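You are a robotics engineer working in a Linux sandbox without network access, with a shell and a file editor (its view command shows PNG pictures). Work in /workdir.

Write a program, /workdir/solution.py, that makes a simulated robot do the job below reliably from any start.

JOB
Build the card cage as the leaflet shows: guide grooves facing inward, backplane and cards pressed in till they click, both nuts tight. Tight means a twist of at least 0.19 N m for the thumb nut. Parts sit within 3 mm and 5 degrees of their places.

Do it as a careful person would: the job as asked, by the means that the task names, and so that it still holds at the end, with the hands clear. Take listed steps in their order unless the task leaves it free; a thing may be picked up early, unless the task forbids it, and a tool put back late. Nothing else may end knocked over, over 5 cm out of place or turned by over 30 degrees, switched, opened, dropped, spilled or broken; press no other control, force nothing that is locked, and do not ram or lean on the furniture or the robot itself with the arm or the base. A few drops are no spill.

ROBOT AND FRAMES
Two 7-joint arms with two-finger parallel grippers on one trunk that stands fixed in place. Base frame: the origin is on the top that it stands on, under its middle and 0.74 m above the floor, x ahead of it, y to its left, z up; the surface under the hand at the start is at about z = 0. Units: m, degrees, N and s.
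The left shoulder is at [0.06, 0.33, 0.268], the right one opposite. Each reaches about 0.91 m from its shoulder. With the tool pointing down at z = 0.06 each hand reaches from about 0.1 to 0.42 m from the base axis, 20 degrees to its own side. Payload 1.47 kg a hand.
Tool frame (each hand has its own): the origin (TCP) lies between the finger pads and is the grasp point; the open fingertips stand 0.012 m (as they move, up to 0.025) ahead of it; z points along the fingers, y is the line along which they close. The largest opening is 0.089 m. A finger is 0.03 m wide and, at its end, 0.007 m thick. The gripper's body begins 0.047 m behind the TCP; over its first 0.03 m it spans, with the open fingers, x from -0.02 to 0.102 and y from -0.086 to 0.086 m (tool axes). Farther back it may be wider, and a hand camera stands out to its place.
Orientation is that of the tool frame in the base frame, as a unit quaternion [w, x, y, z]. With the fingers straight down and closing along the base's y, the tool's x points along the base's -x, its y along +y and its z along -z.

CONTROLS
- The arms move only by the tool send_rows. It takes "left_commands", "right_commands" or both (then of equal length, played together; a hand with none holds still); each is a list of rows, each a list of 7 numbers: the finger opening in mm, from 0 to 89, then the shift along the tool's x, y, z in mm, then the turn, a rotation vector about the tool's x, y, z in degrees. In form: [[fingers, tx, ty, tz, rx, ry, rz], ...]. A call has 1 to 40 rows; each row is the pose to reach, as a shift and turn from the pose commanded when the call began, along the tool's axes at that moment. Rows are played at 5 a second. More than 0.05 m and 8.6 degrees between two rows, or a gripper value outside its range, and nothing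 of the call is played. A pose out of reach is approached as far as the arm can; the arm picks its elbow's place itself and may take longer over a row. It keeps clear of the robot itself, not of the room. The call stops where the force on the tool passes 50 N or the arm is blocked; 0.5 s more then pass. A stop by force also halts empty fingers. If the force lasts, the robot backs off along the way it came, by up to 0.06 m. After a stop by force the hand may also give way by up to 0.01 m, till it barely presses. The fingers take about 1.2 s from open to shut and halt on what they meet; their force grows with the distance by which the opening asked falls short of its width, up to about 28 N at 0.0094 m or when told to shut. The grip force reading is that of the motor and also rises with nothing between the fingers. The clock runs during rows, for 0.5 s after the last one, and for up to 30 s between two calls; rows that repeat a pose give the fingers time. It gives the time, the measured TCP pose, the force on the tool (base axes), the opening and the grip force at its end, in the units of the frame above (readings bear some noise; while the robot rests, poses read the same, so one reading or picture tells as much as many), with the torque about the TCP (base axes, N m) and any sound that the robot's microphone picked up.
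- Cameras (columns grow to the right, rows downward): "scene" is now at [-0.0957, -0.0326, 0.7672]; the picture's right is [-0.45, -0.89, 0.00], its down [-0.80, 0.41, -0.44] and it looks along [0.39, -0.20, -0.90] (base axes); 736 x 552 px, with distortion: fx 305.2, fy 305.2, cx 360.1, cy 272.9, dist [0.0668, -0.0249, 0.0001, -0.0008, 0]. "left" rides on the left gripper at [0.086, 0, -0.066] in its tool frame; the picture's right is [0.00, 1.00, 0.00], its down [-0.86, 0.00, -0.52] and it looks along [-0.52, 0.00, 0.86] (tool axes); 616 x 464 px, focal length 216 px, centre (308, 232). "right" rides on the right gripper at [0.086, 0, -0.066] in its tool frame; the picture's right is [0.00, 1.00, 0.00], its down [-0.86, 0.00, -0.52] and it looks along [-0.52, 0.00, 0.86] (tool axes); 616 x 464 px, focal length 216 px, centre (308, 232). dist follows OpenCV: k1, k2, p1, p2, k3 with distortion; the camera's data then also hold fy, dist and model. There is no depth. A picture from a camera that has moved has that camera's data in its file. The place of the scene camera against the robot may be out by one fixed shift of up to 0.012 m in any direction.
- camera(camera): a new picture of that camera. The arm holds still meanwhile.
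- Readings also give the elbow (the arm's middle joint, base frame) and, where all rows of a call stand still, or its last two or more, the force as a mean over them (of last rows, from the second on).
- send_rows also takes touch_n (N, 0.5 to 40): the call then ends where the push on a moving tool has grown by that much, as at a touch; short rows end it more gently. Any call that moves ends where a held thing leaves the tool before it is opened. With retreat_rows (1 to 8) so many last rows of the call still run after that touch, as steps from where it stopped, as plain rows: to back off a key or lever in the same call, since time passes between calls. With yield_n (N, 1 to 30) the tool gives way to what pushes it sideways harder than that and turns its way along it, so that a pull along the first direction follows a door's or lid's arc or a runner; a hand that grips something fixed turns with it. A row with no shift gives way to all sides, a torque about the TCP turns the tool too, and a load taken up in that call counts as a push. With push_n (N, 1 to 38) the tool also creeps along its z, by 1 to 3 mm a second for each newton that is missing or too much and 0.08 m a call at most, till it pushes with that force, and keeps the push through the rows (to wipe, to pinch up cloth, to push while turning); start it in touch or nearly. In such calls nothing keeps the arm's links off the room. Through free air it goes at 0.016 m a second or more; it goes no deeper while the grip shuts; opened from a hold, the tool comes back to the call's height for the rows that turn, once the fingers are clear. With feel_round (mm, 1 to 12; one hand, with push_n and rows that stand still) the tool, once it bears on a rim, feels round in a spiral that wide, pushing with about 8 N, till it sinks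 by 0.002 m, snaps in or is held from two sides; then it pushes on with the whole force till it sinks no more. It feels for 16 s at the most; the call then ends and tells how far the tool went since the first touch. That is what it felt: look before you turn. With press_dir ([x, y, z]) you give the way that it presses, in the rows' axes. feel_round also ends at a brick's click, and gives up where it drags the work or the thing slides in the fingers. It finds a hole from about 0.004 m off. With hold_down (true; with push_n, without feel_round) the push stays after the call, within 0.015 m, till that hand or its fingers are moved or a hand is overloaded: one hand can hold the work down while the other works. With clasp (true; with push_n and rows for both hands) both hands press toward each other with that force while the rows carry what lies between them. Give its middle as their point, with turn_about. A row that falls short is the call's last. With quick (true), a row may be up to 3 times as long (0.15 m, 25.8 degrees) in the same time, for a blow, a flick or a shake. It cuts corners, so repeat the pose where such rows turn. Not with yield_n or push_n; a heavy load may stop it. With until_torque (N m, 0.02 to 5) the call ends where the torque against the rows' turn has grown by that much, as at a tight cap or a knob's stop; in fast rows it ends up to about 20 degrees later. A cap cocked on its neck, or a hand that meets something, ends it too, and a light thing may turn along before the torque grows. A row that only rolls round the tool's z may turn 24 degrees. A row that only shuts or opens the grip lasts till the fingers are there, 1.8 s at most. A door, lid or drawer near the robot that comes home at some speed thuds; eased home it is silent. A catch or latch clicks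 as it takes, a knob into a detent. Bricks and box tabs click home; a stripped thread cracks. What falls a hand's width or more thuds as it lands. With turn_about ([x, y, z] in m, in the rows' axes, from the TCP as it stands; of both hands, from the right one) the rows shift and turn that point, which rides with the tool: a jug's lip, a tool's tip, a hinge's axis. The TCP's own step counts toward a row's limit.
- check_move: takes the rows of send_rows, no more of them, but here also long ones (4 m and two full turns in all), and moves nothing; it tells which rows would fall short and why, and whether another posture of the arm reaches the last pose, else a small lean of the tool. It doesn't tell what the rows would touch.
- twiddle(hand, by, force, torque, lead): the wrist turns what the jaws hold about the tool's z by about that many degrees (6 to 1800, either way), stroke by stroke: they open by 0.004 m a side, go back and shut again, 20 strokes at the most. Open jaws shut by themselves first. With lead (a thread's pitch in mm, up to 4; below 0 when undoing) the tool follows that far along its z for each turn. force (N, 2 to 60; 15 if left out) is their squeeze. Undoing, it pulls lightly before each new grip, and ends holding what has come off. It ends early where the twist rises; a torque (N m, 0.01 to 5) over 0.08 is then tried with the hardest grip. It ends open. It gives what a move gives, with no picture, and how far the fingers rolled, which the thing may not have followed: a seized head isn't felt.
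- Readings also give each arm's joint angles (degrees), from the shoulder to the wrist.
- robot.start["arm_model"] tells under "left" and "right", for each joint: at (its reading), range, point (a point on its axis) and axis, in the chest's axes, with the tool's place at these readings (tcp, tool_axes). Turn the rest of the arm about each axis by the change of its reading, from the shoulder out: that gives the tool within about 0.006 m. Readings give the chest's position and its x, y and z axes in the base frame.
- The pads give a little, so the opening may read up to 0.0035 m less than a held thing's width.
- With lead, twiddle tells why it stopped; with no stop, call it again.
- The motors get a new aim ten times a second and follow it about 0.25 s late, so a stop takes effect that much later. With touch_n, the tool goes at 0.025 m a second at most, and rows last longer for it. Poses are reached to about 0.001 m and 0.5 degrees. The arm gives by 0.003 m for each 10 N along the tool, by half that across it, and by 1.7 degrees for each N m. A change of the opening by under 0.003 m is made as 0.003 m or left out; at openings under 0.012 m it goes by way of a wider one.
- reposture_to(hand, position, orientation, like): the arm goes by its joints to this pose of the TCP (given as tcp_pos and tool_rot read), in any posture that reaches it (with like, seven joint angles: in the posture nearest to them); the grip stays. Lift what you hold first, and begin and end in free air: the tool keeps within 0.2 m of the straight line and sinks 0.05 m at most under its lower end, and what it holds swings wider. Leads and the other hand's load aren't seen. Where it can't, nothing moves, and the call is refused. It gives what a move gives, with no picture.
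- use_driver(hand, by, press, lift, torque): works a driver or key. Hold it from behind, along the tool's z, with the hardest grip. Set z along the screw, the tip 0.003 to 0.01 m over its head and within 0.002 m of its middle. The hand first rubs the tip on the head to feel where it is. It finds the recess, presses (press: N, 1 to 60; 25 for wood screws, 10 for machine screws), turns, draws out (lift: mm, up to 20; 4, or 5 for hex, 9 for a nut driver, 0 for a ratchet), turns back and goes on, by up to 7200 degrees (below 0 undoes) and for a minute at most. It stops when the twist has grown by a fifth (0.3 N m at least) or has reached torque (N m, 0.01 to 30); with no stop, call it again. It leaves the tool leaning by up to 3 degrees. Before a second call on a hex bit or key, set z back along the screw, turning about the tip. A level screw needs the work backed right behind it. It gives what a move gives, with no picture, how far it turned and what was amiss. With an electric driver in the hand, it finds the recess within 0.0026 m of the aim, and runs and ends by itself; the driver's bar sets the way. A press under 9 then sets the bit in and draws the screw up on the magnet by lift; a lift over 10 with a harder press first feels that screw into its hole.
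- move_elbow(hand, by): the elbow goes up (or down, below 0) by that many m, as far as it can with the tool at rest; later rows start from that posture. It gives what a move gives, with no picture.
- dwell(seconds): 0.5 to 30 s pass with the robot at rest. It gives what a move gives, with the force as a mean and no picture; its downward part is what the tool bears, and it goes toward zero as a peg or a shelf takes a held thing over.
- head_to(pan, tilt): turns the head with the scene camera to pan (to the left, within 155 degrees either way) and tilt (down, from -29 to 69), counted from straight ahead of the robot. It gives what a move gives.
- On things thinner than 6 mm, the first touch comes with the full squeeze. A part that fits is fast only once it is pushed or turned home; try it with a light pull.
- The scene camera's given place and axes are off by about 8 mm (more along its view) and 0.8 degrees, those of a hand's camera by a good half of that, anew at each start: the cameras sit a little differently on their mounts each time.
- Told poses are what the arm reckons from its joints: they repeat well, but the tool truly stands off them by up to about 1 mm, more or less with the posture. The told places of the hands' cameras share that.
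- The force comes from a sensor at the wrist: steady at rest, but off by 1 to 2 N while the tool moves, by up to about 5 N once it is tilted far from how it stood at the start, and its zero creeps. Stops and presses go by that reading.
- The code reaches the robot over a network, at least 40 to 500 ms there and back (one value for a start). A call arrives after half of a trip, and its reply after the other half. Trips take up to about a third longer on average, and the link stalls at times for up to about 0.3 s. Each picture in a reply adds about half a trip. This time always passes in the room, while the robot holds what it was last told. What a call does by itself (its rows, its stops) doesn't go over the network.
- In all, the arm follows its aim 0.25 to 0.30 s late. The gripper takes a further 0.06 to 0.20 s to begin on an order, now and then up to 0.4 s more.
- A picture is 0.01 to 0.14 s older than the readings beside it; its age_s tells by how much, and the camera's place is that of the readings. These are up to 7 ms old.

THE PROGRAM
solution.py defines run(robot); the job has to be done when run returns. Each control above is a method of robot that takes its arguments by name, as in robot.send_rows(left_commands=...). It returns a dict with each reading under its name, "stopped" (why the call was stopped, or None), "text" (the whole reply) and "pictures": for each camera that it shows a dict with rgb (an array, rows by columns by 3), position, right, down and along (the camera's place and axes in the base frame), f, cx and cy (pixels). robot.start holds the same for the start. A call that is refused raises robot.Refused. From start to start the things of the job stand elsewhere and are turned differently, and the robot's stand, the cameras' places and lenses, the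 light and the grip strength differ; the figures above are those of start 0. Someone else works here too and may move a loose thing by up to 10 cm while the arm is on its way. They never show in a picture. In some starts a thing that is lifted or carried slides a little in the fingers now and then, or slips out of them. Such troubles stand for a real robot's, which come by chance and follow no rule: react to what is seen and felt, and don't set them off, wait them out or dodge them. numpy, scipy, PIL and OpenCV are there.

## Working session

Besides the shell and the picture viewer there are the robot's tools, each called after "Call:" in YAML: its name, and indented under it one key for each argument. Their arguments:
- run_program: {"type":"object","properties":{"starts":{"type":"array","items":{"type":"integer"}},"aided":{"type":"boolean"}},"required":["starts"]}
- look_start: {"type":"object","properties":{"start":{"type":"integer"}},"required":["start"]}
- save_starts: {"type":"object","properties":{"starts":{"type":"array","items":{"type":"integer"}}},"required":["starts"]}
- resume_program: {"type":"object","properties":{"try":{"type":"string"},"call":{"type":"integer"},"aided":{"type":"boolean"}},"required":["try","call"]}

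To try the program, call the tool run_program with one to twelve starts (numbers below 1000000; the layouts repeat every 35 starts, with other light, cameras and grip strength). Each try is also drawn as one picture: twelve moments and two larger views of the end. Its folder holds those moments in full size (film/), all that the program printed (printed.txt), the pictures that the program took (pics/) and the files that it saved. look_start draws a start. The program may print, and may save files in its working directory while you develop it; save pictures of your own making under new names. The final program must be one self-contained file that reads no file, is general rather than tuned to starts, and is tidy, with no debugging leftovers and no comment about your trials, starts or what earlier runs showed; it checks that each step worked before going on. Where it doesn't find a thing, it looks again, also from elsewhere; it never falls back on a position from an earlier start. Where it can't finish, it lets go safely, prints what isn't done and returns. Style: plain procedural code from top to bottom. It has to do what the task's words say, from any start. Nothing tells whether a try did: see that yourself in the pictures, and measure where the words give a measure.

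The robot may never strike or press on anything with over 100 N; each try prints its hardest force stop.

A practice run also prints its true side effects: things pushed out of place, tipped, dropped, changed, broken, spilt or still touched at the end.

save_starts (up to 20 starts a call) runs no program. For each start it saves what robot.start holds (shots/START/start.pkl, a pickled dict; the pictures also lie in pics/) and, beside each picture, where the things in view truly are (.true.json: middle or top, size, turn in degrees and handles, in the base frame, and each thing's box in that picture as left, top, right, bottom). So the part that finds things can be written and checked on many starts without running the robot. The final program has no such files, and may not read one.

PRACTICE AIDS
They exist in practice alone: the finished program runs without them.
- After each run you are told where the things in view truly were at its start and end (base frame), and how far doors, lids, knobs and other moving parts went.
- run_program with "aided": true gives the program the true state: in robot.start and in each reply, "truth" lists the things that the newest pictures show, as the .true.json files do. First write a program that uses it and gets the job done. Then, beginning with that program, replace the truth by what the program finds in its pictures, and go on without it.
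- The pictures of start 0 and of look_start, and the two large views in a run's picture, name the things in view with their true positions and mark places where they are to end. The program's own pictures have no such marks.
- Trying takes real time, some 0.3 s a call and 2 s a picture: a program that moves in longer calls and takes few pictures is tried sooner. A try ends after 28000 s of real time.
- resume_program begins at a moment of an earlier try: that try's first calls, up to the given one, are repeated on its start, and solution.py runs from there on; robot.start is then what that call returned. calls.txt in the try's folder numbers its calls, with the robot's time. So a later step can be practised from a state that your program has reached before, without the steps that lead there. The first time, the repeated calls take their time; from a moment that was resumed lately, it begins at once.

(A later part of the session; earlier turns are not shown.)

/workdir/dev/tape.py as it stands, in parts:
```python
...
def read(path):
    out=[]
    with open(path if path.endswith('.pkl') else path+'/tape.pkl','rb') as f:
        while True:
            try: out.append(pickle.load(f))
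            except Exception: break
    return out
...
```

```bash
cd /workdir && sed -n 600,1170p solution.py
```

```text
    for chart, (_, _, points) in zip(maps, groups):
        for layer, yaw in zip(score, yaws):
            cells = np.rint(points @ pose(rz=yaw)[:2, :2].T / CELL).astype(int) + border
            layer *= sum(chart[j:j + layer.shape[0], i:i + layer.shape[1]] for i, j in cells) / len(cells)
    places = []
    for _ in range(8):
        k, j, i = np.unravel_index(score.argmax(), score.shape)
        match, T = score[k, j, i] ** (1 / len(groups)), pose(*corner + CELL * (np.array([i, j]) + border), rz=yaws[k])
        core = things[name]['shape']['boxes'][:1] + [(7, 7, 0), (-7, -7, 0)]
        if match > 0.55 and not overlap(blocks(T, core), (frames, halves), -1) and (name != 'spot' or is_open(T)):
            places.append((match, T))
        score[abs(wrap(yaws - yaws[k])) < 30, max(j - 7, 0):j + 8, max(i - 7, 0):i + 8] = 0
    return [place for place in places[:5] if place[0] > 0.85 * places[0][0]]


def clearest(name, views, count):
    """The views that show most of the thing, all from one hand."""
    def worth(view):
        return len(visible_edges(name, view)[0]) / np.linalg.norm(where(name)[:3, 3] - eye(view)[:3, 3]) ** 2
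    views = sorted(views, key=worth, reverse=True)
    return [view for view in views if view['hand'] == views[0]['hand']][:count]


def find(name, views, middle=(300, 0), reach=(560, 920), least=0.5):
    """Searches the views for the thing and leaves it at the best place; tells whether it is really there."""
    before, results = things[name]['pose'], [(0.0, 0.0, None)]
    for colour_match, T in likely_places(name, views, middle, reach):
        put(name, T)
        pairs = [(name, view) for view in clearest(name, views, 3)]
        fit(pairs, {name: (6, 6, 0, 0, 0, 2.5)})
        results.append((colour_match, fit(pairs, {name: (2, 2, 1.5, 0.3, 0.3, 1)}), where(name)))
    _, edge_match, T = max(results, key=lambda result: result[0] + result[1])
    things[name]['pose'] = T if edge_match > least else before
    return edge_match > least


GUIDES = [f'guide {k + 1}' for k in range(8)]
CARDS = [f'{colour} card' for colour in COLOURS]
NUTS = ['first nut', 'second nut']
NOWHERE = pose(z=-5000)


def list_things():
    def add(name, its_shape, T=NOWHERE, base=None, symmetry=360):
        things[name] = {'shape': its_shape, 'pose': T, 'base': base, 'origin': (base, T), 'symmetry': symmetry,
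                        'tried': [], 'seated': False}

    things.clear()
    add('trunk', shape([], round_boxes(0, 62, 52) + [box(-22, 0, 60, 132, 216, 70), box(-55, 0, 132, 800, 150, 70)]), pose())
    for hand in HANDS:
        add(hand + ' column', shape([], round_boxes(0, 330, 66)), pose(*SHOULDER[hand][:2]))
    add('leaflet', easel_shape())
    add('sheet', sheet_shape(), pose(z=4, rx=60), 'leaflet')
    add('rack', rack_shape())
    for name, x, connector in zip(CARDS, RACK_SLOTS, CONNECTORS):
        add(name, card_shape(*connector), pose(x, 0, 4), 'rack')
    add('holder', holder_shape(), symmetry=180)
    for k, name in enumerate(GUIDES):
        add(name, guide_shape(), pose(rz=180 * (k // 4)) @ pose(SLOTS[k % 4], 26, 4.4), 'holder')
    add('spot', shape([], []))
    add('cage', cage_shape())
    add('backplane', board_shape())
    add('bar', bar_shape(), symmetry=180)
    for name in NUTS:
        add(name, nut_shape(), symmetry=1)


def recolour_cage():
    """Sets the spots of colour by which the cage is found to what has been built into it."""
    tops = {name: things[name]['pose'][:2, 3] for name in family('cage')[1:]}
    guides, cards = ([tops[name] + (0, y) for name in names if name in tops for y in ys]
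                     for names, ys in ((GUIDES, (-3, 3)), (CARDS, (-10, 0, 10))))
    sockets = [(x, y) for x in SLOTS for y in (-52, 52) if all(np.hypot(*(top - (x, y))) > 5 for top in guides)]
    groups = [('black', 26, sockets), ('white', 95, [] if cards else guides), ('vivid', 116, cards)]
    things['cage']['shape']['colours'] = [(colour, z, np.array(points)) for colour, z, points in groups if points] + [
        spots('not mat', 3, range(-105, 106, 35), (-58, 0, 58)), spots('not mat', 76, (-113, 113), (-58, -20, 20, 58)),
        surround(270, 190)]


def fingers_view(views):
    """Adds the fingers to the things, and returns a view in which they stand out dark: the brightest of all."""
    things['fingers'] = {'shape': fingers_shape(views[0]['gap']), 'pose': views[0]['tool'], 'base': None}
    return {**views[0], 'slopes': slopes_of(np.max([view['rgb'] for view in views], 0))}


def calibrate_roughly(views):
    """Finds about where a camera sits on the tool, from the fingers alone."""
    hand, pairs, results = views[0]['hand'], [('fingers', fingers_view(views))], []
    for along in (0, 10, -10):
        state['mount'][hand] = MOUNT @ pose(z=along)
        for shift in (6, 3, 1):
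            match = fit(pairs, {'fingers': (0,) * 6}, (shift, shift, shift, 0, 0, 0.1))
        results.append((match, state['mount'][hand]))
    state['mount'][hand] = max(results, key=lambda result: result[0])[1]
    del things['fingers']


def calibrate(views, names):
    """Finds just how a camera sits, from the fingers and from things that it saw from several sides."""
    pairs = [('fingers', fingers_view(views))] * 6 + [(name, view) for name in names for view in views]
    spreads = {'fingers': (0,) * 6, **{name: (3, 3, 1, 0.2, 0.2, 1.5) for name in names}}
    for _ in range(4):
        for name in names:
            fit([(name, view) for view in clearest(name, views, 3)], {name: (2, 2, 1.5, 0, 0, 0.7)})
        fit(pairs, spreads, (1, 1, 1, 0.4, 0.4, 0.5), search=False)
    del things['fingers']


# ---------------------------------------------------------------- choosing grips and ways
# For each kind of part, where it can be held: the place of the fingertips (x, y, z), the heading of the hand,
# the part's width there, and what speaks against that grip.

HOLDS = {'backplane': [(x, y, 3.6, 90, 12.2, 2 if abs(x) < 40 else 45) for x, (y, _) in zip(SLOTS, CONNECTORS)],
         'guide': [(0, 0, 67, 90, 14, 0), (0, 0, 67, 0, 12, 12)],
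         'card': [(0, 0, 83.6, 90, 12.6, 0), (0, 0, 83.6, 0, 33.5, 25)],
         'bar': [(0, y, 3.5, 90, 16, abs(y) / 2) for y in (0, -40, 40, -82, 82)],
         'nut': [(0, 0, 3, 90, 24.8, 0)]}
LEANS = (0, -10, 10, -20, 20, -30, 30, -45, -55)
# For a part that lies on its side: the point (along the part, above the mat) for the edge of slanting fingertips,
# and the places along the part for upright fingers.
LYING_HOLDS = {'guide': (70, 7, (44, 14, 74)), 'card': (85.5, 16.5, (99,)), 'nut': (4, 12.5, (9,))}
CLEARANCE = 14.0
CRUISE = 150.0
BERTH = {'trunk': 4, 'leaflet': 10, 'sheet': 10}


def kind(name):
    return next(word for word in name.split() if word in HOLDS)


def load_of(hand):
    return next((name for name in things if things[name]['base'] == hand), None)


def obstacles(*ignored):
    """All that a hand must keep clear of."""
    parts = [blocks(pose(), box(0, 0, -50, 0, 4000, 4000)[None])]
    for name in things:
        if name not in ignored and 'column' not in name:
            frames, halves = solids([name])
            parts.append((frames, halves + BERTH.get(name, 0)))
    return joined(parts)


def hand_blocks(gap, name=None, grip=None):
    """The gripper, with some room round all but its pads, and the part in that grip, in the tool frame."""
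    frames, halves = blocks(pose(), gripper_boxes(gap))
    parts = [(frames, halves + np.array([5, 5, 3, 0, 2, 2, 0, 2, 2])[:, None])]
    return joined(parts + ([blocks(inv(grip), things[name]['shape']['boxes'])] if name else []))


def raised(T, hand_parts, floor=CRUISE):
    """The pose lifted till all of the hand and its load is above the floor."""
    frames = T @ hand_parts[0]
    lowest = (frames[:, 2, 3] - (abs(frames[:, 2, :3]) * hand_parts[1]).sum(1)).min()
    return moved(T, (0, 0, max(floor - lowest, 0)))


def meets_column(hand, T, parts):
    """Whether the hand's parts come too near a column; that of the other arm has its bulky joints on top."""
    frames, heights, wrist = T @ parts[0], np.arange(0, 340, 12.0), carry(T, (0, 0, -200))
    for side in HANDS:
        if np.linalg.norm(wrist[:2] - SHOULDER[side][:2]) < (130 if side == hand else 200):
            return True
        axis = np.c_[np.tile(SHOULDER[side][:2], (len(heights), 1)), heights]
        inside = np.einsum('nki,nij->nkj', axis - frames[:, None, :3, 3], frames[:, :3, :3])
        distance = np.linalg.norm(np.maximum(abs(inside) - parts[1][:, None], 0), axis=2)
        if (distance < np.where((heights > 150) & (side != hand), 118, 72)).any():
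            return True
    return False


def strain(hand, T, gap, room, name=None, grip=None):
    """How hard it is for the arm to come straight down to the pose; infinite where it can't."""
    if T[2, 2] > -0.45:
        return np.inf
    gripper, loaded = hand_blocks(gap), hand_blocks(gap, name, grip)
    top, worst = raised(T, loaded), 0.0
    for share in (0, 1, 0.25, 0.5, 0.75):
        U = moved(T, share * (top[:3, 3] - T[:3, 3]))
        joints = posture(hand, U)
        if joints is None or meets_column(hand, U, gripper):
            return np.inf
        if joints[3] > 165 and (abs(joints[4]) > 50 or joints[5] < 5):  # the hand would fold up against the arm
            return np.inf
        if overlap((U @ gripper[0], gripper[1]), room, 0.8 + 6 * (share == 1)):
            return np.inf
        distance = bearing(hand, U)[0]
        cramp = abs(joints[2]) / 3 + abs(joints[6]) / 30 + max(joints[3] - 172, 0) * abs(joints[4]) / 12
        worst = max(worst, cramp + max(270 - distance, distance - 560, 0) / 10)
    return worst


def is_upright(name):
    return bool(where(name)[2, 2] > 0.5)


def is_lying(name):
    return bool(abs(where(name)[2, 2]) <= 0.5)


def upturn(name):
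    """The turn that stands the part on its head, in the same room."""
    return pose(z=things[name]['shape']['boxes'][:, 1, 2].max(), rx=180)


def grips_of(name):
    """The tool poses in the part's frame by which it can be held: (cost, pose, width), the easiest first."""
    grips, stand = [], pose() if is_upright(name) else upturn(name)
    for x, y, z, heading, width, cost in HOLDS[kind(name)]:
        for lean in LEANS:
            for turn in (0, 180):
                G = downward(x, y, 0, heading + turn, lean) @ pose(np.clip(-0.3 * lean, -9, 9), 0, -fingertip(width))
                corners = carry(G, [(side * 15, 0, fingertip(width)) for side in (1, -1)])
                grips.append((cost + abs(lean), stand @ moved(G, (0, 0, z - corners[:, 2].min())), width))
    return sorted(grips, key=lambda grip: grip[0])


def lying_grips(name):
    """The same for a part that lies on its side: slanting from its top end, to turn it upright, or from above."""
    T, (along, height, places), grips = where(name), LYING_HOLDS[kind(name)], []
    ground = where('spot' if things[name]['base'] == 'spot' else None)
    U = inv(ground) @ T
    ground = ground @ pose(*U[:2, 3], 0, rz=np.degrees(np.arctan2(U[1, 2], U[0, 2])))
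    width = next(width for *_, heading, width, _ in HOLDS[kind(name)] if abs((T @ pose(rz=heading))[2, 1]) < 0.5)
    for cost, heading, lean in ((0, 0, -60), (0, 0, -45), (15, 180, 30)):
        G = ground @ downward(along, 0, height, heading, lean)
        grips.append((cost, G @ pose((1.5 - height + 15 * abs(G[2, 0])) / G[2, 0], 0, -fingertip(width))))
    grips += [(20, ground @ downward(x, 0, 2.5 + fingertip(width), heading)) for x in places for heading in (0, 180)]
    return [(cost, inv(T) @ G, width) for cost, G in grips]


def alike(name, T):
    """The poses in which the part lies just as at T."""
    if abs(T[2, 2]) <= 0.5:
        return [T]
    return [T @ pose(rz=turn) for turn in range(0, 360, max(things[name]['symmetry'], 30))]


def plan(name, goals, lift=0.0):
    """The easiest way to bring the part to one of the goals; its cost is infinite if there is none.

    lift is how far above the goal the hand lets go. A grip that was tried before counts as harder.
    """
    room, best = obstacles(name), {'cost': np.inf}
    for number, (cost, grip, width) in enumerate(lying_grips(name) if is_lying(name) else grips_of(name)):
        if cost > best['cost']:
            break
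        opening = width + CLEARANCE
        for hand in HANDS:
            take, T = min(((strain(hand, T @ grip, opening, room, name, grip), T) for T in alike(name, where(name))),
                          key=lambda choice: choice[0])
            for goal in goals if take < np.inf else []:
                give = strain(hand, moved(goal @ grip, (0, 0, lift)), opening, room, name, grip)
                total = cost + take + give + 6 * (hand in state['parked']) + 12 * things[name]['tried'].count((hand, number))
                if total < best['cost']:
                    best = dict(cost=total, hand=hand, start=T, goal=goal, grip=grip, width=width, number=number)
    return best


def is_hemmed_in(name):
    """Whether a loose part can't be picked up any more once the cage is filled."""
    things['filling'] = {'shape': shape([], [box(0, 0, 0, 110, 150, 126)]), 'pose': np.eye(4), 'base': 'cage'}
    cost = plan(name, alike(name, where(name)))['cost']
    del things['filling']
    return cost == np.inf


def mat_about(T, boxes, margin):
    """How surely the first look round showed mat at points under and about the boxes; 0.2 where the kit hid it."""
    axes = np.linspace(boxes[:, 0].min(0) - margin, boxes[:, 1].max(0) + margin, 11).T
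    points = carry(T, np.stack(np.meshgrid(*axes), -1).reshape(-1, 3))
    i, j = np.clip(np.rint((points[:, :2] - MAP_CORNER) / CELL).astype(int), 0, np.array(MAP_SIZE) - 1).T
    return state['mat'][j, i]


def is_bare(T, boxes):
    return mat_about(T, boxes, 15).min() > 0.45


def is_open(T):
    """Whether a hand may come down at this place: clear of the mat's border and of all that isn't part of the kit."""
    return (mat_about(T, np.zeros((1, 2, 3)), 110) > 0.12).mean() > 0.85


def leeway_below(name, lying):
    """How far above the mat the hand may let go of a part that it lays on its side or stands up."""
    if lying == is_lying(name):
        return 0
    return 8 if name in NUTS else 12 * lying


def plan_via(name, rest, onward):
    """A way to a bare spot of the mat, on which the part is to rest in this pose; onward() is the cost from there."""
    before, boxes = dict(things[name]), things[name]['shape']['boxes']
    room, lying = solids(other for other in things if other != name), rest[2, 2] < 0.5
    stops = [pose(x, y, 0, rz=turn) @ rest for x in range(130, 531, 30) for y in range(-540, 541, 30)
             for turn in range(0, 360 if lying else min(things[name]['symmetry'], 180), 45)]
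    stops = [T for T in stops if is_bare(T, boxes) and not overlap(blocks(T, boxes), room, 22)]
    stops.sort(key=lambda T: max(bearing(hand, T)[0] for hand in HANDS) + np.linalg.norm(T[:2, 3] - (330, 0)))
    choices, count = [], 300 if lying else 60
    for T in stops[:30] + stops[30::2 * (len(stops) // count // 2) + 1]:
        ends = alike(name, T) + [T @ pose(rz=180)] * (not lying)
        first = plan(name, ends, leeway_below(name, lying))
        if first['cost'] < np.inf:
            put(name, first['goal'])
            choices.append({**first, 'cost': first['cost'] + onward() + 30, 'relay': True})
            things[name].update(before)
        if sum(choice['cost'] < np.inf for choice in choices) == 3:
            break
    return min(choices + [{'cost': np.inf}], key=lambda choice: choice['cost'])


def plan_relay(name, goals, lift):
    """A way to stand the part on a spot from which it can go on to the goals."""
    return plan_via(name, pose(), lambda: np.inf if is_hemmed_in(name) else plan(name, goals, lift)['cost'])


def plan_turn(name, goals):
    """A way to lay a fallen part on its side so that it can then be stood up or, if it is a card, go to the goals."""
    def onward():
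        standing = [pose(*where(name)[:2, 3], rz=turn) for turn in range(0, 360, 45)]
        return plan(name, goals if name in CARDS else standing, leeway_below(name, False))['cost']

    sides = [T @ pose(rz=turn) for T in rests(name)[-1][1][-2:] for turn in (0, 180)]
    for side in [things[name]['pose']] if is_lying(name) else sides:
        if (way := plan_via(name, side, onward))['cost'] < np.inf:
            break
    return way


def plan_roll():
    """How to push the bar at its upper edge with shut fingers: cost, hand, and where the push begins and ends."""
    room, choices = obstacles('bar'), []
    for side in (0, 180):
        for y, heading in ((y, heading) for y in (0, -35, 35, -70, 70) for heading in (90, -90)):
            push = [where('spot') @ pose(rz=side) @ downward(x, y, 13 + fingertip(0), heading) for x in (-19, 2)]
            choices += [(max(strain(hand, T, 0, room) for T in push) + abs(y) / 2, hand, push) for hand in HANDS]
    return min(choices, key=lambda choice: choice[0])


def plan_shift():
    """How to slide the chassis so far off the arms' columns that a hand can turn the nuts: hand, grip and shift.

    Returns None if there is no need or no way.
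    """
    def leeway(T):
        return min(bearing(hand, T @ pose(*stud))[0] for hand in HANDS for stud in STUDS)

    T, others = where('cage'), solids(name for name in things if name not in family('cage'))
    grips = [downward(x, y, 17 + fingertip(18), turn) for x in SLOTS[1:3] for y in (-52, 52) for turn in (0, 180)]
    for length in range(3, 43, 3) if leeway(T) < 150 else ():
        shifts = [carry(pose(rz=direction), (length, 0, 0)) for direction in range(0, 360, 15)]
        choices = [(strain(hand, T @ grip, 32, obstacles()) + strain(hand, moved(T, shift) @ grip, 32, obstacles('cage'))
                    + 6 * (hand in state['parked']) - grip[1, 3] / 10, hand, grip, shift)
                   for shift in shifts if leeway(moved(T, shift)) > 156 and np.linalg.norm(T[:3, 3] + shift - state['home']) < 43
                   if not overlap(blocks(moved(T, shift), things['cage']['shape']['boxes']), others, 6)
                   for hand in HANDS for grip in grips]
        if any(choice[0] < np.inf for choice in choices):
            return min(choices, key=lambda choice: choice[0])[1:]
    return None


def seats(name):
    """The poses in the cage's frame at which a part may end."""
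    if name == 'backplane':
        return [pose(z=14)]
    if name == 'bar':
        return [pose(0, 30, 103, rz=turn) for turn in (90, -90)]
    if name in CARDS:
        return [pose(SLOTS[CARDS.index(name)], 0, 21)]
    if name in NUTS:
        return alike(name, pose(*STUDS[NUTS.index(name)], 115))
    count = sum(things[guide]['base'] == 'cage' for guide in GUIDES if guide != name)
    return [pose(rz=180 * (count // 4)) @ pose(SLOTS[count % 4], 52, 9)]


# ---------------------------------------------------------------- moving the arms
# Whatever goes amiss raises a RuntimeError, upon which the step is tried anew.

SIDE = {'left': 1, 'right': -1}
HIGH = 330.0


def reading(hand):
    T = np.eye(4)
    T[:3, :3] = Rotation.from_quat(np.roll(state['reply'][hand + '_tool_rot'], -1)).as_matrix()
    T[:3, 3] = np.array(state['reply'][hand + '_tcp_pos']) * 1000
    return T


def sensed(hand, what):
    return np.array(state['reply'][f'{hand}_{what}'], float)


def gap_of(hand):
    return 1000 * float(sensed(hand, 'finger_gap'))


def aim_of(hand):
    return state['aim'][hand]


def note_reply(reply):
    state['reply'] = reply
    state['clicks'] += 'snap' in reply['text']
    for hand in HANDS:
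        state['tool'][hand] = reading(hand)


def use(control, **arguments):
    """Uses a control that moves the robot; returns why it was stopped, or ''."""
    try:
        note_reply(getattr(state['robot'], control)(**arguments))
    except state['robot'].Refused as refusal:
        raise RuntimeError(f'{control} was refused: {refusal}')
    return state['reply']['stopped'] or ''


def align(view):
    """Works out the tool's pose from the camera's told one, which is steadier than the arm's readings.

    The two differ by a shift that is fixed in the room and by one along the camera's own axis.
    """
    axes, offsets = zip(*state['offsets'][view['hand']])
    slope = np.concatenate([np.c_[np.eye(3), axis] for axis in axes])
    *shift, along = np.linalg.lstsq(slope, np.ravel(offsets), rcond=0.02)[0]
    view['tool'] = moved(view['told'], shift) @ pose(z=along) @ inv(MOUNT)
    return view


def look(hand):
    """A picture from the hand's camera."""
    view = make_view(hand, state['robot'].camera(camera=hand)['pictures'][hand], gap_of(hand))
    state['offsets'][hand].append((view['told'][:3, 2], reading(hand)[:3, 3] - (view['told'] @ inv(MOUNT))[:3, 3]))
    state['tool'][hand] = align(view)['tool']
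    return view


def move(hand, *way, gap=None, rests=0, turn=8.0, **forces):
    """Takes the tool along straight lines through these poses; tells whether a touch (touch_n) stopped it."""
    state['gap'][hand] = state['gap'][hand] if gap is None else gap
    start = state['aim'][hand]
    path = [start]
    for T in way:
        corner, change = path[-1], twist(inv(path[-1]) @ T)
        count = int(max(np.linalg.norm(change[:3]) / 45, np.linalg.norm(change[3:]) / turn)) + 1
        path += [corner @ pose(*change * (k + 1) / count) for k in range(count)]
    rows = [[float(state['gap'][hand]), *twist(inv(start) @ T).tolist()] for T in path[len(way) > 0:] + path[-1:] * rests]
    stop = use('send_rows', **{hand + '_commands': rows}, **forces)
    short = 'out of reach' in state['reply']['text']
    state['aim'][hand] = reading(hand) if stop or short else path[-1]
    if short or (stop and not ('touch_n' in forces and 'the force on the tool' in stop)):
        raise RuntimeError(stop or f'the {hand} arm does not reach')
    return bool(stop)


def swing(hand, T):
    """Takes the tool to the pose by the arm's joints, with the elbow raised first if it finds no way."""
    joints = posture(hand, T)
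    if joints is None:
        raise RuntimeError(f'the {hand} arm does not reach')
    order = dict(hand=hand, position=(T[:3, 3] / 1000).tolist(), like=joints.tolist(),
                 orientation=np.roll(Rotation.from_matrix(T[:3, :3]).as_quat(), 1).tolist())
    try:
        stop = use('reposture_to', **order)
    except RuntimeError:
        move(hand, moved(aim_of(hand), (0, 0, 20)))
        stop = use('move_elbow', hand=hand, by=0.2) or use('reposture_to', **order)
    state['aim'][hand] = reading(hand) if stop else T
    if stop:
        raise RuntimeError(stop)


def loaded_hand(hand):
    name = load_of(hand)
    return hand_blocks(gap_of(hand), name, name and inv(things[name]['pose']))


def rise(hand, gap=None):
    """Lifts the hand straight up, gently at first, to where it can travel."""
    start = aim_of(hand)
    height = raised(start, loaded_hand(hand))[2, 3] - start[2, 3]
    if height > 1 or gap is not None:
        move(hand, *[moved(start, (0, 0, z)) for z in (4, 12, 26) if z < height], moved(start, (0, 0, height)), gap=gap)


def clashes(hand, way, limit):
    """At how many places the hand would come too near something on this way; counts no further than the limit."""
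    parts, room, joints, count = loaded_hand(hand), obstacles(load_of(hand)), sensed(hand, 'joint angles'), 0
    for T in way:
        start, joints = joints, posture(hand, T)
        if joints is None:
            return np.inf
        for share in np.linspace(0, 1, 3 + int(abs(joints - start).max() / 3))[1:-1]:
            U = tool_at(hand, start + share * (joints - start))
            count += overlap((U @ parts[0], parts[1]), room, 5) or meets_column(hand, U, parts)
            if count >= limit:
                return count
    return count


def find_way(hand, T, direct):
    """The poses by which the hand gets to T with the fewest clashes: directly, if it may, or by a way round."""
    start = aim_of(hand)
    ends = [bearing(hand, U)[1] for U in (start, T)]
    low, high = (230, min(ends) - 25, 260, -160), (480, max(ends) + 25, 420, 160)
    ways = [[T]] + [[moved(U, (0, 0, z)) for U in (start, T)] + [T] for z in (40, 90)] if direct else []
    ways += [[upright(hand, *state['chance'].uniform(low, high)) for _ in range(1 + k // 60)] + [T] for k in range(160)]
    fewest, best = np.inf, [T]
    for way in ways:
        count = clashes(hand, way, fewest)
        if count < fewest:
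            fewest, best = count, way
        if count == 0:
            break
    return best


def travel(hand, T):
    """Brings the hand through free air to the pose, by another way where the arm refuses one."""
    if np.linalg.norm(twist(inv(aim_of(hand)) @ T)) < 15:
        move(hand, T, rests=1)
        return
    for refusals in range(4):
        try:
            for U in find_way(hand, T, refusals == 0):
                swing(hand, U)
            return
        except RuntimeError as trouble:
            if refusals == 3 or 'refused' not in str(trouble):
                raise


def park(hand):
    """Draws the arm in and puts it away on its own side."""
    travel(hand, upright(hand, 210, bearing(hand, aim_of(hand))[1], HIGH))
    swing(hand, upright(hand, 210, 105 * SIDE[hand], HIGH))
    swing(hand, upright(hand, 380, 105 * SIDE[hand], HIGH))
    state['parked'].add(hand)


def go(hand, T):
    """Brings the hand to the pose, with the other arm out of its way."""
    for other in HANDS:
        if other != hand and other not in state['parked']:
            park(other)
    if hand in state['parked']:
        swing(hand, upright(hand, 210, 105 * SIDE[hand], HIGH))
        swing(hand, upright(hand, 210, bearing(hand, T)[1], HIGH))
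        state['parked'].remove(hand)
    travel(hand, T)


# ---------------------------------------------------------------- keeping track of things

SURE = 0.4  # the share of matched edges from which a thing counts as seen


def is_known(name):
    return where(name)[2, 3] > NOWHERE[2, 3] / 2


def is_near(A, B, shift, turn):
    change = twist(inv(A) @ B)
    return np.linalg.norm(change[:3]) < shift and np.linalg.norm(change[3:]) < turn


def name_cards(views):
    """Tells the cards in the rack apart by the colours of their handles."""
    corner = where('rack')[:2, 3] - 25 * CELL
```

```bash
cd /workdir && sed -n 1170,1792p solution.py
```

```text
    corner = where('rack')[:2, 3] - 25 * CELL
    maps = colour_maps(views, [(colour, 99) for colour in COLOURS], corner, (51, 51), joined([]))
    handles = carry(where('rack'), [(x, y, 0) for x in RACK_SLOTS for y in (-10, 0, 10)])
    i, j = np.rint((handles[:, :2] - corner) / CELL).astype(int).T
    for name, slot in zip(CARDS, linear_sum_assignment(-maps[:, j, i].reshape(4, 4, 3).sum(2))[1]):
        things[name]['pose'] = pose(RACK_SLOTS[slot], 0, 4)


def look_round(hand, distance, direction, rolls):
    views = []
    for roll in rolls:
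        go(hand, upright(hand, distance, direction, HIGH, roll))
        views.append(look(hand))
    return [align(view) for view in views]


def look_over(T, rolls=(-120, 0, 120)):
    """Pictures from above a place, with the hand that is nearest to it."""
    hand = min(HANDS, key=lambda side: bearing(side, T)[0] + 100 * (side in state['parked']))
    distance, direction = bearing(hand, T)
    return look_round(hand, np.clip(distance, 250, 520), direction, rolls)


def lookouts():
    """The places from above which all of the bench can be seen."""
    places = [where(name) for name in ('rack', 'holder', 'cage') if is_known(name)]
    return places + [upright(hand, 300, direction, 0) for hand in HANDS for direction in (0, -70 * SIDE[hand])]


def seek(names, views=()):
    """Looks down from above where the things were, and then elsewhere, till they are found."""
    views = list(views)
    places = [where(name) for name in names if is_known(name)]
    for name in names:
        put(name, NOWHERE)
    for T in places + lookouts():
        views += look_over(T)
        if all([is_known(name) or find(name, views[-9:]) for name in names]):
            return views
    raise RuntimeError('not found: ' + ', '.join(name for name in names if not is_known(name)))


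def survey():
    """Looks round with each hand, learns how its camera sits, and finds all the things."""
    list_things()
    views, state['mount'] = {}, {}
    for hand in HANDS[::-1]:
        views[hand] = look_round(hand, 300, -37 * SIDE[hand], range(-150, 151, 60))
        calibrate_roughly(views[hand])
    both = views['left'] + views['right']
    found = [name for name in ('rack', 'holder', 'cage', 'backplane') if find(name, both, least=0.3)]
    for hand in HANDS:
        calibrate(views[hand], found)
    for name in found:
        put(name, NOWHERE)
    missing = [name for name in ('rack', 'holder', 'cage', 'backplane', 'leaflet', 'bar', *NUTS) if not find(name, both)]
    missing = [name for name in missing if name != 'leaflet']
    both = seek(missing, both) if missing else both
    name_cards(both)
    state['home'] = where('cage')[:3, 3]
    state['mat'] = colour_maps(both, [('mat', 1)], MAP_CORNER, MAP_SIZE, solids(things))[0]


def refit(name, view, shift):
    """Corrects the place of a thing that stands on the bench, known to about that shift; returns the match."""
    T = where(name)
    put(name, T if name == 'spot' else flat(T))
    match = fit([(name, view)], {name: (shift, shift, 0.8, 0, 0, 0.4 * shift)}, search=shift > 2)
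    if match < SURE:
        put(name, T)
    return match


def refit_rider(name, view, spreads):
    """Corrects the pose of a part against the thing in which it stands; returns the match."""
    return fit([(name, view)], {name: spreads}, search=max(spreads) > 2)


def support(views, T, samples):
    """How strongly the pictures show an edge at each sample."""
    traces = [trace(view, T, samples, 3) for view in views]
    return np.mean([(weight * np.exp(-0.5 * (offset / 1.2) ** 2)).max(1) for weight, offset, _, _ in traces], 0)


def refit_slide(name, views, pivot, guesses):
    """Tries whether the part has slid upright and tipped about the pivot's x, by about these (mm, degrees).

    Only a change that the pictures clearly bear out is taken.
    """
    start = best = where(name)
    base, samples = things[name]['base'], visible_edges(name, views[0])
    if len(samples[0]) == 0:
        return
    slope = trace(views[0], start, samples, 1)[2]
    for slide, tip in guesses:
        things['pivot'] = {'shape': shape([], []), 'pose': pivot, 'base': None}
        put(name, start, 'pivot')
        fit([('pivot', view) for view in views], {'pivot': (0.1, 0.3, slide, tip + 0.05, 0.05, 0.05)})
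        telling = abs(slope @ twist(inv(best) @ where(name))) > 2
        gain = (support(views, where(name), samples) - support(views, best, samples))[telling].sum() / (telling.sum() + 8)
        risen = base in HANDS and where('pivot')[2, 3] > pivot[2, 3] + 1
        if gain > (0.22 if tip else 0.17) + 0.15 * risen:
            best = where(name)
    put(name, best, base)
    del things['pivot']


def refit_load(hand, view, earlier=()):
    """Looks whether the part has slid down or tipped between the pads since it was gripped.

    Earlier pictures, which show it against another background, help to tell its edges from others.
    """
    name, T = load_of(hand), where(hand)
    views = [view] + [{**other, 'tool': view['tool']} for other in earlier]
    pads = pose(*carry(T, (0, 0, fingertip(gap_of(hand)) - 8)), rz=np.degrees(np.arctan2(T[1, 1], T[0, 1])))
    things[name]['pose'] = things[name]['gripped']
    refit_slide(name, views, pads, ((3, 0), (8, 0), (3, 3), (8, 8)))


def is_in_place(name, view):
    """Looks whether a loose thing still lies where it was; if it does not, finds where it has gone."""
    T, match = where(name), refit(name, view, 4)
    if match < 0.55 or name == 'bar':
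        if not find(name, [view], T[:2, 3], (130, 130), least=max(match, 0.5)) and match < SURE:
            rise(view['hand'])
            seek([name])
            return False
    step = things[name]['symmetry']
    put(name, where(name) @ pose(rz=step * round(wrap(yaw_of(T) - yaw_of(where(name))) / step)))
    return is_near(T, where(name), 10, 6)


def rests(name):
    """How a part may come to rest on a spot: the spots of colour, and the poses that show them."""
    colours = things[name]['shape']['colours']
    ways = [(colours, [pose(rz=turn) for turn in range(0, 180, 30 if name in GUIDES else 180)])]
    if name in GUIDES:
        ways.append(([spots('white', 14, range(-36, 37, 12), (-2, 2)), surround(116, 40, 'not white')],
                     [pose(-44, 0, z, ry=90) @ pose(rz=turn) for z, turn in ((7, 0), (6, -90))]))
    if name == 'bar':
        ways = [(colours, [pose(), pose(-6, 0, 8, ry=90)])]
    if name in NUTS:
        ways = [(colours, [pose(), upturn(name)]),
                ([spots('yellow', 17, (-3, 3), (-5, 5)), surround(50, 56)],
                 [pose(z=12.5, rz=turn) @ pose(-9, ry=90) @ pose(rz=90) for turn in range(0, 360, 15)])]
    if name in CARDS:
        ways = [([spots('not mat', 8, (-33, 24), (-44, -34, 34, 44)), spots('vivid', 16, (40, 44), (-10, 0, 10)),
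                  spots('mat', 8, (-48, 44), (-48, -40, 40, 48)), surround(124, 130)],
                 [pose(z=z, ry=tilt) @ pose(z=-48.5, rz=turn) for z, tilt, turn in ((8.7, 88, 0), (6.2, 83, 180))])]
    return ways


def fit_rest(name, views, T, poses):
    """Leaves the part on the spot near T, in that of the poses which the views bear out best; returns the match.

    The spot is flat on the mat unless the part clearly rests on something.
    """
    results = []
    for rest in poses:
        for start, loose in ((flat(T), 0), (moved(T, (0, 0, max(7 - T[2, 3], 0))), 1)):
            put('spot', start)
            things[name].update(base='spot', pose=rest)
            pairs = [('spot', view) for view in clearest('spot', views, 4)]
            fit(pairs, {'spot': (5, 5, 7 * loose, 2 * loose, 5 * loose, 5)})
            match = fit(pairs, {'spot': (1, 1, 0.7 + loose, 0.3 + loose, 0.3 + loose, 1)})
            results.append((match - 0.08 * loose + 0.05 * min(where('spot')[2, 3] + 1.5, 0), where('spot'), rest))
    match, things['spot']['pose'], things[name]['pose'] = max(results, key=lambda result: result[0])
    return match


def find_groove(name, views):
    """Of the poses in which a guide fills the same room, takes that whose groove shows best in the views."""
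    def evidence(T):
        things[name]['pose'] = T
        seen = [(view, visible_edges(name, view)) for view in views]
        return sum((support([view], where(name), samples) - 0.2).sum() for view, samples in seen if len(samples[0]))

    whole = things[name]['shape']
    choices = [things[name]['pose'] @ end @ pose(rz=turn) for end in (pose(), upturn(name)) for turn in (0, 180)]
    things[name]['shape'] = groove_shape()
    things[name].update(pose=max(choices, key=evidence), shape=whole)


def top_of(name):
    return carry(where(name), things[name]['shape']['boxes'].reshape(-1, 3))[:, 2].max()


def look_closely(name):
    """Pictures of a part on its spot from as low as a hand gets, from up to four sides."""
    room, poses = obstacles(name), {hand: [] for hand in HANDS}
    for hand in HANDS:
        for heading in range(0, 360, 90):
            side = flat(where('spot')) @ pose(rz=heading)
            heights = [side @ downward(-30, 0, top_of(name) + z, 0) for z in (35, 70, 110, 150)]
            poses[hand] += [T for T in heights if strain(hand, T, 70, room) < np.inf
                            and bearing(hand, T)[0] > 250 - T[2, 3] / 2][:1]
    hand, views = max(HANDS, key=lambda side: len(poses[side]) - 0.5 * (side in state['parked'])), []
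    for T in poses[hand]:
        go(hand, raised(T, hand_blocks(70)))
        move(hand, T, gap=70, rests=2)
        views.append(look(hand))
        rise(hand)
    return views


def search(name, near):
    """Looks for a fallen part near a place and then all over the bench, and finds out how it rests."""
    for rider in family('spot')[1:]:
        put(rider, where(rider))
    views, ground = [], ['holder'] * (name in GUIDES + NUTS)
    for place, reach in [(near, 160)] + [(T, 400) for T in [near] + lookouts()]:
        put(name, NOWHERE)
        views += look_over(place, (-120, 0, 120) if reach < 400 else (-60, 60, 150))
        finds = []
        for things['spot']['shape']['colours'], poses in rests(name):
            for colour_match, T in likely_places('spot', views[-6:], place[:2, 3], (reach, reach), ground):
                match = fit_rest(name, views[-6:], T, poses[:3])
                if match > 0.4 and not overlap(solids([name]), solids(set(things) - {name, *ground}), -4):
                    finds.append((colour_match + match, where('spot'), things[name]['pose']))
        if finds:
            _, T, rest = max(finds, key=lambda one: one[0])
            put('spot', T)
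            things[name].update(base='spot', pose=rest)
            close = look_closely(name) or views[-3:]
            if fit_rest(name, close, T, [rest for _, poses in rests(name) for rest in poses]) > 0.55:
                if name in GUIDES:
                    find_groove(name, close)
                return
    put(name, NOWHERE)
    raise RuntimeError(f'the {name} is not found')


def locate(name, places, near):
    """Finds a part that has got away: at one of the places (base, pose), or else on the mat."""
    for base, T in places:
        put(name, NOWHERE)
        views = look_over(where(base) @ T)
        for view in views:
            refit(base, view, 3)
        results = []
        for spreads in ((1, 1, 1, 1, 1, 1), (2, 3, 4, 3, 2, 2), (3, 5, 10, 6, 3, 3)):
            things[name].update(base=base, pose=T)
            results.append((fit([(name, view) for view in views], {name: spreads}), things[name]['pose']))
        match, things[name]['pose'] = max(results, key=lambda result: result[0] + 0.05 * (result is results[0]))
        if match > 0.5:
            return
    search(name, near)


# ---------------------------------------------------------------- the steps of the job
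# For each kind of part: how far above its seat it meets the cage; below which height it is caught and may be
# pushed on; how far above the seat it is let down to; and below which height it counts as in.

FITS = {'backplane': (14.5, 10, -1, 4), 'guide': (19.5, 20, -2.5, 8), 'card': (67, 63.5, -1, 9),
        'bar': (25, 21.5, 13.5, 17.5), 'nut': (13, 16, 3, 10)}
CLICKING = ('backplane', 'card')
THREAD = 6.5  # how far above its seat a nut lies before it is turned
NUDGES = ((0, 0), (0, 0), (0, 1), (0, -1), (1, 0), (-1, 0), (1.3, 1.3), (-1.3, -1.3), (1.3, -1.3), (-1.3, 1.3))


def has_hold(hand):
    return -3.5 < gap_of(hand) - state['way']['width'] < 2.5


def check_hold(hand):
    if not has_hold(hand):
        raise RuntimeError(f'the {hand} hand has no proper hold')


def tool_for(hand, T):
    """The pose of the tool that brings its load to this pose."""
    return T @ inv(things[load_of(hand)]['pose'])


def choose_way(name, aside):
    """Plans how to bring the part to its seat or, if it lies badly or is to go aside, to a better spot first."""
    goals, lift = [where('cage') @ T for T in seats(name)], max(FITS[kind(name)][2], 0)
    may_stand = things[name]['base'] in (None, 'spot') and name not in CARDS
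    way = {'cost': np.inf} if may_stand and (aside or not is_upright(name)) else plan(name, goals, lift)
    if may_stand and way['cost'] > 80:
        way = min(way, plan_relay(name, goals, lift), key=lambda choice: choice['cost'])
    if way['cost'] == np.inf and not is_upright(name):
        way = plan_turn(name, goals)
    if way['cost'] == np.inf:
        raise RuntimeError(f'no hand can bring the {name} to its seat')
    state['way'] = {**way, 'seat': inv(where('cage')) @ way['goal']}
    put(name, way['start'], things[name]['base'])
    return way['hand'], way['grip'], way['width']


def fetch(name, aside):
    """Comes down on the part from above, grips it and lifts it."""
    base = things[name]['base']
    for _ in range(4):
        hand, grip, width = choose_way(name, aside)
        things[name]['tried'].append((hand, state['way']['number']))
        go(hand, raised(where(name) @ grip, hand_blocks(width + CLEARANCE)))
        if base or is_in_place(name, look(hand)):
            break
    else:
        raise RuntimeError(f'the {name} is not where it was')
    hover = top_of(name) + 12 - carry(where(name) @ grip, [(x, 0, fingertip(width)) for x in (-15, 15)])[:, 2].min()
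    move(hand, raised(where(name) @ grip, hand_blocks(width + CLEARANCE)), gap=width + CLEARANCE)
    move(hand, moved(where(name) @ grip, (0, 0, hover)), rests=1)
    view = look(hand)
    if refit(base or name, view, 3) < SURE or (base and refit_rider(name, view, (0.5, 0.5, 0.3, 0.3, 0.3, 0.5)) < SURE):
        raise RuntimeError(f'the {name} is not where it was')
    T = where(name) @ grip
    if move(hand, moved(T, (0, 0, hover - 4)), T, rests=1, touch_n=5):
        if where(hand)[2, 3] > T[2, 3] + 2:
            raise RuntimeError(f'the fingers met something at the {name}')
        move(hand, moved(aim_of(hand), (0, 0, 1.2)))
    x, _, z, _, tip, _ = twist(inv(where(hand)) @ T)
    move(hand, gap=0)
    check_hold(hand)
    gripped = pose(x, 0, z, 0, tip, 0) @ inv(grip)
    things[name].update(base=hand, pose=gripped, gripped=gripped, origin=(base, things[name]['pose']))
    rise(hand)
    check_hold(hand)


def let_go(hand, base, T):
    """Opens the fingers and draws them up from the part, which then stands at this pose on the base."""
    move(hand, gap=state['way']['width'] + CLEARANCE)
    things[load_of(hand)].update(base=base, pose=T)
    move(hand, moved(aim_of(hand), (0, 0, 6)), moved(aim_of(hand), (0, 0, 34)), rests=1)


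def set_down(hand, base, T):
    """Lowers the load to this pose on the base, outside the cage."""
    go(hand, raised(tool_for(hand, where(base) @ T), loaded_hand(hand)))
    check_hold(hand)
    refit_load(hand, look(hand))
    goal = tool_for(hand, where(base) @ T)
    move(hand, raised(goal, loaded_hand(hand), 100 if base else 30))
    move(hand, moved(goal, (0, 0, -1)), touch_n=8)
    let_go(hand, base, T)
    rise(hand)


def way_in(hand, name, goal):
    """The tool's poses by which its load goes in; a card goes one corner first, leaning as suits the arm."""
    entry, _, depth, _ = FITS[kind(name)]
    if kind(name) != 'card':
        return [tool_for(hand, goal @ pose(z=z)) for z in (entry + 5, depth)]
    steps = ((-1.6, 5, 5), (-1.6, -3, 5), (0.9, -3, 5), (0.9, -4, 2.5), (0.9, -6, 0), (0, -10, 0), (0, depth - entry, 0))
    ways = [[tool_for(hand, goal @ pose(0, side * (50 + y), entry + 9 + z, -side * tilt) @ pose(0, -50 * side, -9))
             for y, z, tilt in steps] for side in (1, -1)]
    return min(ways, key=lambda way: strain(hand, way[1], 13, obstacles(name)))


def let_in(hand, name, seat, high_view):
    """Lines the part up over its seat and lets it down, trying a little to the sides where it catches."""
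    entry, caught, depth, inside = FITS[kind(name)]
    for nudge in NUDGES:
        move(hand, tool_for(hand, where('cage') @ seat @ pose(z=entry + 11)), rests=2)
        view = look(hand)
        if refit('cage', view, 1.5) < 0.45 and refit('cage', view, 5) < SURE:
            raise RuntimeError('the cage is not where it was')
        check_hold(hand)
        refit_load(hand, view, [high_view])
        state['tare'] = sensed(hand, 'wrist_force')
        goal = where('cage') @ seat @ pose(*nudge)
        move(hand, *way_in(hand, name, goal), touch_n=3.5)
        for push in (6, 9):
            height = (inv(goal) @ where(name))[2, 3]
            if depth + 5 < height < caught:
                move(hand, moved(aim_of(hand), (0, 0, depth - height)), touch_n=push)
        if (inv(goal) @ where(name))[2, 3] < inside:
            return
        move(hand, moved(aim_of(hand), (0, 0, 4)), *[tool_for(hand, goal @ pose(z=entry + z)) for z in (11, 50)], rests=1)
        high_view = look(hand)
    raise RuntimeError(f'the {name} does not go in')


def press(hand, name):
    """Pushes the part down ever harder, giving way sideways, till it clicks."""
    start = aim_of(hand)
    for push in (10, 18, 24, 29, 34, 38, 42):
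        if state['clicks'] == 0:
            x, y, z = sensed(hand, 'wrist_force') - state['tare']
            move(hand, moved(aim_of(hand), (0.15 * x, 0.15 * y, (z - push) / 2.7)), rests=2)
    move(hand, moved(start, where(hand)[:3, 3] - start[:3, 3]))
    if state['clicks'] == 0:
        raise RuntimeError(f'the {name} does not click')


def is_seated(name, view):
    """Whether the picture shows the part at its pose in the cage, and no higher."""
    T = things[name]['pose']
    refit('cage', view, 1.5)
    refit_slide(name, [view], where(name), ((3, 0), (8, 0)))
    match = refit_rider(name, view, (1, 1, 1, 0.7, 0.7, 0.7))
    found, things[name]['pose'] = things[name]['pose'], T
    return match > 0.33 and is_near(T, found, 3.5, 4)


def place(hand, name):
    """Carries the load to the cage and puts it into its seat."""
    seat = state['way']['seat']
    for _ in range(4):
        go(hand, raised(tool_for(hand, where('cage') @ seat), loaded_hand(hand)))
        check_hold(hand)
        view = look(hand)
        if is_in_place('cage', view):
            break
    else:
        raise RuntimeError('the cage is not where it was')
    refit_load(hand, view)
    move(hand, raised(tool_for(hand, where('cage') @ seat), loaded_hand(hand)))
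    state['clicks'] = 0
    let_in(hand, name, seat, view)
    if kind(name) in CLICKING:
        press(hand, name)
    let_go(hand, 'cage', seat @ pose(z=THREAD * (name in NUTS)))
    things[name]['seated'] = is_seated(name, look(hand)) or state['clicks'] > 0
    recolour_cage()
    rise(hand)
    if not things[name]['seated']:
        raise RuntimeError(f'the {name} is not seen in its seat')


def make_room():
    """Drags the empty chassis a little, lifting it by a socket, if a stud stands too near an arm's column."""
    for _ in range(4):
        if (way := plan_shift()) is None:
            return
        hand, grip, shift = way
        go(hand, raised(where('cage') @ grip, hand_blocks(32)))
        if not is_in_place('cage', look(hand)):
            continue
        move(hand, moved(where('cage') @ grip, (0, 0, 120)), gap=32, rests=2)
        if refit('cage', look(hand), 3) > SURE:
            T = where('cage') @ grip
            if not move(hand, moved(T, (0, 0, 20)), T, touch_n=5):
                move(hand, gap=0)
                drag = [moved(T, share * (shift + 6 * unit(shift)) + (0, 0, 6)) for share in np.linspace(0, 1, 22)]
                move(hand, moved(T, (0, 0, 3)), drag[0], *drag, moved(T, shift + 3 * unit(shift) + (0, 0, 1)), rests=2)
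                put('cage', moved(where('cage'), 0.9 * shift))
                move(hand, gap=32)
        rise(hand)
        is_in_place('cage', look(hand))


def plan_twist(name):
    """The hand and pose from which the nut can be turned through a whole stroke."""
    room, (x, y, z) = obstacles(name), where(name)[:3, 3]
    choices = []
    for hand in HANDS:
        for roll in range(-160, 11, 10):
            T = downward(x, y, z + 3 + fingertip(25), bearing(hand, where(name))[1] + 180 - roll)
            cost = max(strain(hand, T @ pose(rz=turn), 39, room) for turn in range(0, 151, 30))
            choices.append((cost + 10 * (hand in state['parked']), hand, T))
    return min(choices, key=lambda choice: choice[0])


def tighten(name):
    """Turns the nut down till the twist rises."""
    cost, hand, T = plan_twist(name)
    if cost == np.inf:
        raise RuntimeError(f'no hand can turn the {name}')
    grip = inv(where(name)) @ T
    go(hand, raised(T, hand_blocks(39)))
    move(hand, moved(T, (0, 0, 30)), gap=39, rests=2)
    if refit('cage', look(hand), 3) < SURE:
        raise RuntimeError('the cage is not where it was')
    T = where(name) @ grip
    if move(hand, moved(T, (0, 0, 24)), T, touch_n=5):
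        raise RuntimeError(f'the fingers met something at the {name}')
    for _ in range(4):
        start = sensed(hand, 'joint angles')[6]
        stop = use('twiddle', hand=hand, by=1800, lead=1.0, torque=0.28)
        state['aim'][hand] = reading(hand)
        things[name]['pose'][2, 3] += (where(hand) @ inv(grip))[2, 3] - where(name)[2, 3]
        if stop:
            break
        back = (start - sensed(hand, 'joint angles')[6]) * MIRROR[hand][6]
        move(hand, aim_of(hand) @ pose(rz=back / 2), aim_of(hand) @ pose(rz=back), gap=39, turn=20)
        move(hand, where(name) @ grip)
    move(hand, gap=39)
    rise(hand)
    view = look(hand)
    refit('cage', view, 3)
    refit_rider(name, view, (0.3, 0.3, 2.5, 0, 0, 0))
    if 'torque' not in stop or things[name]['pose'][2, 3] > seats(name)[0][2, 3] + 2.5:
        raise RuntimeError(f'the {name} is not down and tight')


def recover(name, failures):
    """Frees the working hand after a step has gone amiss, and finds out where the part is."""
    hand = max(HANDS, key=lambda side: (load_of(side) is not None, side not in state['parked']))
    move(hand, rests=4)
    if load_of(hand) and has_hold(hand):
        rise(hand)
        if failures % 2 == 0:
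            set_down(hand, *things[name]['origin'])
        return
    near, seat = where(name if is_known(name) else 'cage'), seats(name)[0] @ pose(z=THREAD * (name in NUTS))
    places = [(things[name]['base'], things[name]['pose'])]
    if load_of(hand) or not is_known(name):
        places = [things[name]['origin'], ('cage', seat)]
        put(name, NOWHERE)
    move(hand, gap=min(max(gap_of(hand) + 8, 26), 89))
    rise(hand)
    if not things[name]['seated']:
        locate(name, [place for place in places if place[0] not in (None, 'spot')], near)
        if kind(name) not in CLICKING and is_near(where('cage') @ seat, where(name), 3, 3):
            things[name].update(base='cage', pose=seat, seated=True)
            recolour_cage()


def roll_bar():
    """Rolls the bar from its narrow side onto its broad one."""
    cost, hand, (start, end) = plan_roll()
    if cost == np.inf:
        raise RuntimeError('no hand can get at the bar')
    go(hand, raised(start, hand_blocks(0)))
    move(hand, gap=0)
    move(hand, moved(start, (0, 0, 15)))
    move(hand, start, end, touch_n=8)
    rise(hand)
    move(hand, gap=39)
    search('bar', where('spot'))


def advance(name, aside=False):
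    """Takes the part to its seat, or to a spot where it lies better; one that may have toppled is looked over first."""
    if things[name]['base'] is None and (name in GUIDES or not is_upright(name)):
        search(name, where(name if is_known(name) else 'holder'))
    if name == 'bar' and is_lying(name):
        roll_bar()
        return
    if things[name]['base'] not in HANDS:
        fetch(name, aside)
    if 'relay' in state['way']:
        set_down(things[name]['base'], None, state['way']['goal'])
    else:
        place(things[name]['base'], name)


def set_aside(name):
    """Moves a loose part from where the filled cage would hem it in, if there is a way."""
    goals = [where('cage') @ T for T in seats(name)]
    while things[name]['base'] in HANDS or (is_upright(name) and is_hemmed_in(name)
                                            and plan_relay(name, goals, 0)['cost'] < np.inf):
        advance(name, aside=True)


def install(name):
    """The leaflet's step for this part."""
    if name == 'backplane' and things[name]['base'] not in (*HANDS, 'cage'):
        make_room()
    for _ in range(6):
        if not things[name]['seated']:
            advance(name)
    if not things[name]['seated']:
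        raise RuntimeError(f'the {name} keeps lying badly')
    if name in NUTS:
        tighten(name)


def put_off(name):
    """Leaves a fallen guide till the holder is empty: it changes names with the last one there."""
    waiting = family('holder')[1:]
    if name in GUIDES and waiting and things[name]['base'] in (None, 'spot'):
        things[name], things[waiting[-1]] = things[waiting[-1]], things[name]


def attempt(step, name):
    """Does the step, anew where it goes amiss; tells whether it got done."""
    for failures in range(7):
        try:
            if failures:
                recover(name, failures)
            step(name)
            return True
        except Exception as trouble:
            print(f'{name}: {trouble}')
            put_off(name)
    return False


def begin(robot):
    """Raises the hands and finds the things; tells whether all are found."""
    state.update(robot=robot, clicks=0, parked=set(), tool={}, offsets={hand: [] for hand in HANDS},
                 chance=np.random.default_rng(0))
    note_reply(robot.start)
    state.update(aim={hand: reading(hand) for hand in HANDS}, gap={hand: 89 for hand in HANDS})
    for _ in range(3):
        try:
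            for hand in HANDS:
                move(hand, moved(aim_of(hand), (0, 0, max(HIGH - aim_of(hand)[2, 3], 0))))
            survey()
            return True
        except Exception as trouble:
            print(f'looking round: {trouble}')
    return False


def clear_hand(hand):
    """Puts back what the hand still holds, or else lays it down where it is, and takes the hand up."""
    if load_of(hand) and has_hold(hand):
        try:
            set_down(hand, *things[load_of(hand)]['origin'])
        except RuntimeError:
            move(hand, moved(aim_of(hand), (0, 0, -aim_of(hand)[2, 3])), touch_n=5)
    move(hand, gap=min(max(gap_of(hand) + 8, 26), 89))
    rise(hand)
    move(hand, moved(aim_of(hand), (0, 0, np.clip(HIGH - aim_of(hand)[2, 3], 0, 100))))


def run(robot):
    to_do = [(install, 'backplane'), *[(set_aside, name) for name in ('bar', *NUTS)],
             *[(install, name) for name in (*GUIDES, *CARDS, 'bar', *NUTS)]]
    if begin(robot):
        while to_do and attempt(*to_do[0]):
            to_do.pop(0)
    for hand in [hand for hand in HANDS if hand not in state['parked'] or load_of(hand)]:
        try:
            clear_hand(hand)
        except Exception as trouble:
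            print(f'{hand} hand: {trouble}')
    print('not done: ' + ', '.join(name for step, name in to_do if step is install) if to_do else 'the cage is built')
```

```bash
cd /workdir && python3 - <<'E'
p='src/a_geom.py'; s=open(p).read()
assert s.startswith('import cv2')
open(p,'w').write('''"""Builds the card cage: backplane, rear guides, front guides, the four cards, the bar and the two nuts.

The things are found with the hands' cameras, by their colours and then by their edges. Each part is gripped from
above, let into its seat by touch and checked; a step that goes amiss is done anew.
"""
'''+s)
E
python3 build.py final && head -12 solution.py && grep -n "truth\|open(\|_log\|_snap" solution.py; cp -r src src_v8; md5sum solution.py
```

```text
"""Builds the card cage: backplane, rear guides, front guides, the four cards, the bar and the two nuts.

The things are found with the hands' cameras, by their colours and then by their edges. Each part is gripped from
above, let into its seat by touch and checked; a step that goes amiss is done anew.
"""
import cv2
import numpy as np
from scipy.optimize import linear_sum_assignment
from scipy.spatial.transform import Rotation

HANDS = ('left', 'right')

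614:        if match > 0.55 and not overlap(blocks(T, core), (frames, halves), -1) and (name != 'spot' or is_open(T)):
885:def is_open(T):
506d6deace84e82c8f3bce410f2ad7eb  solution.py
```

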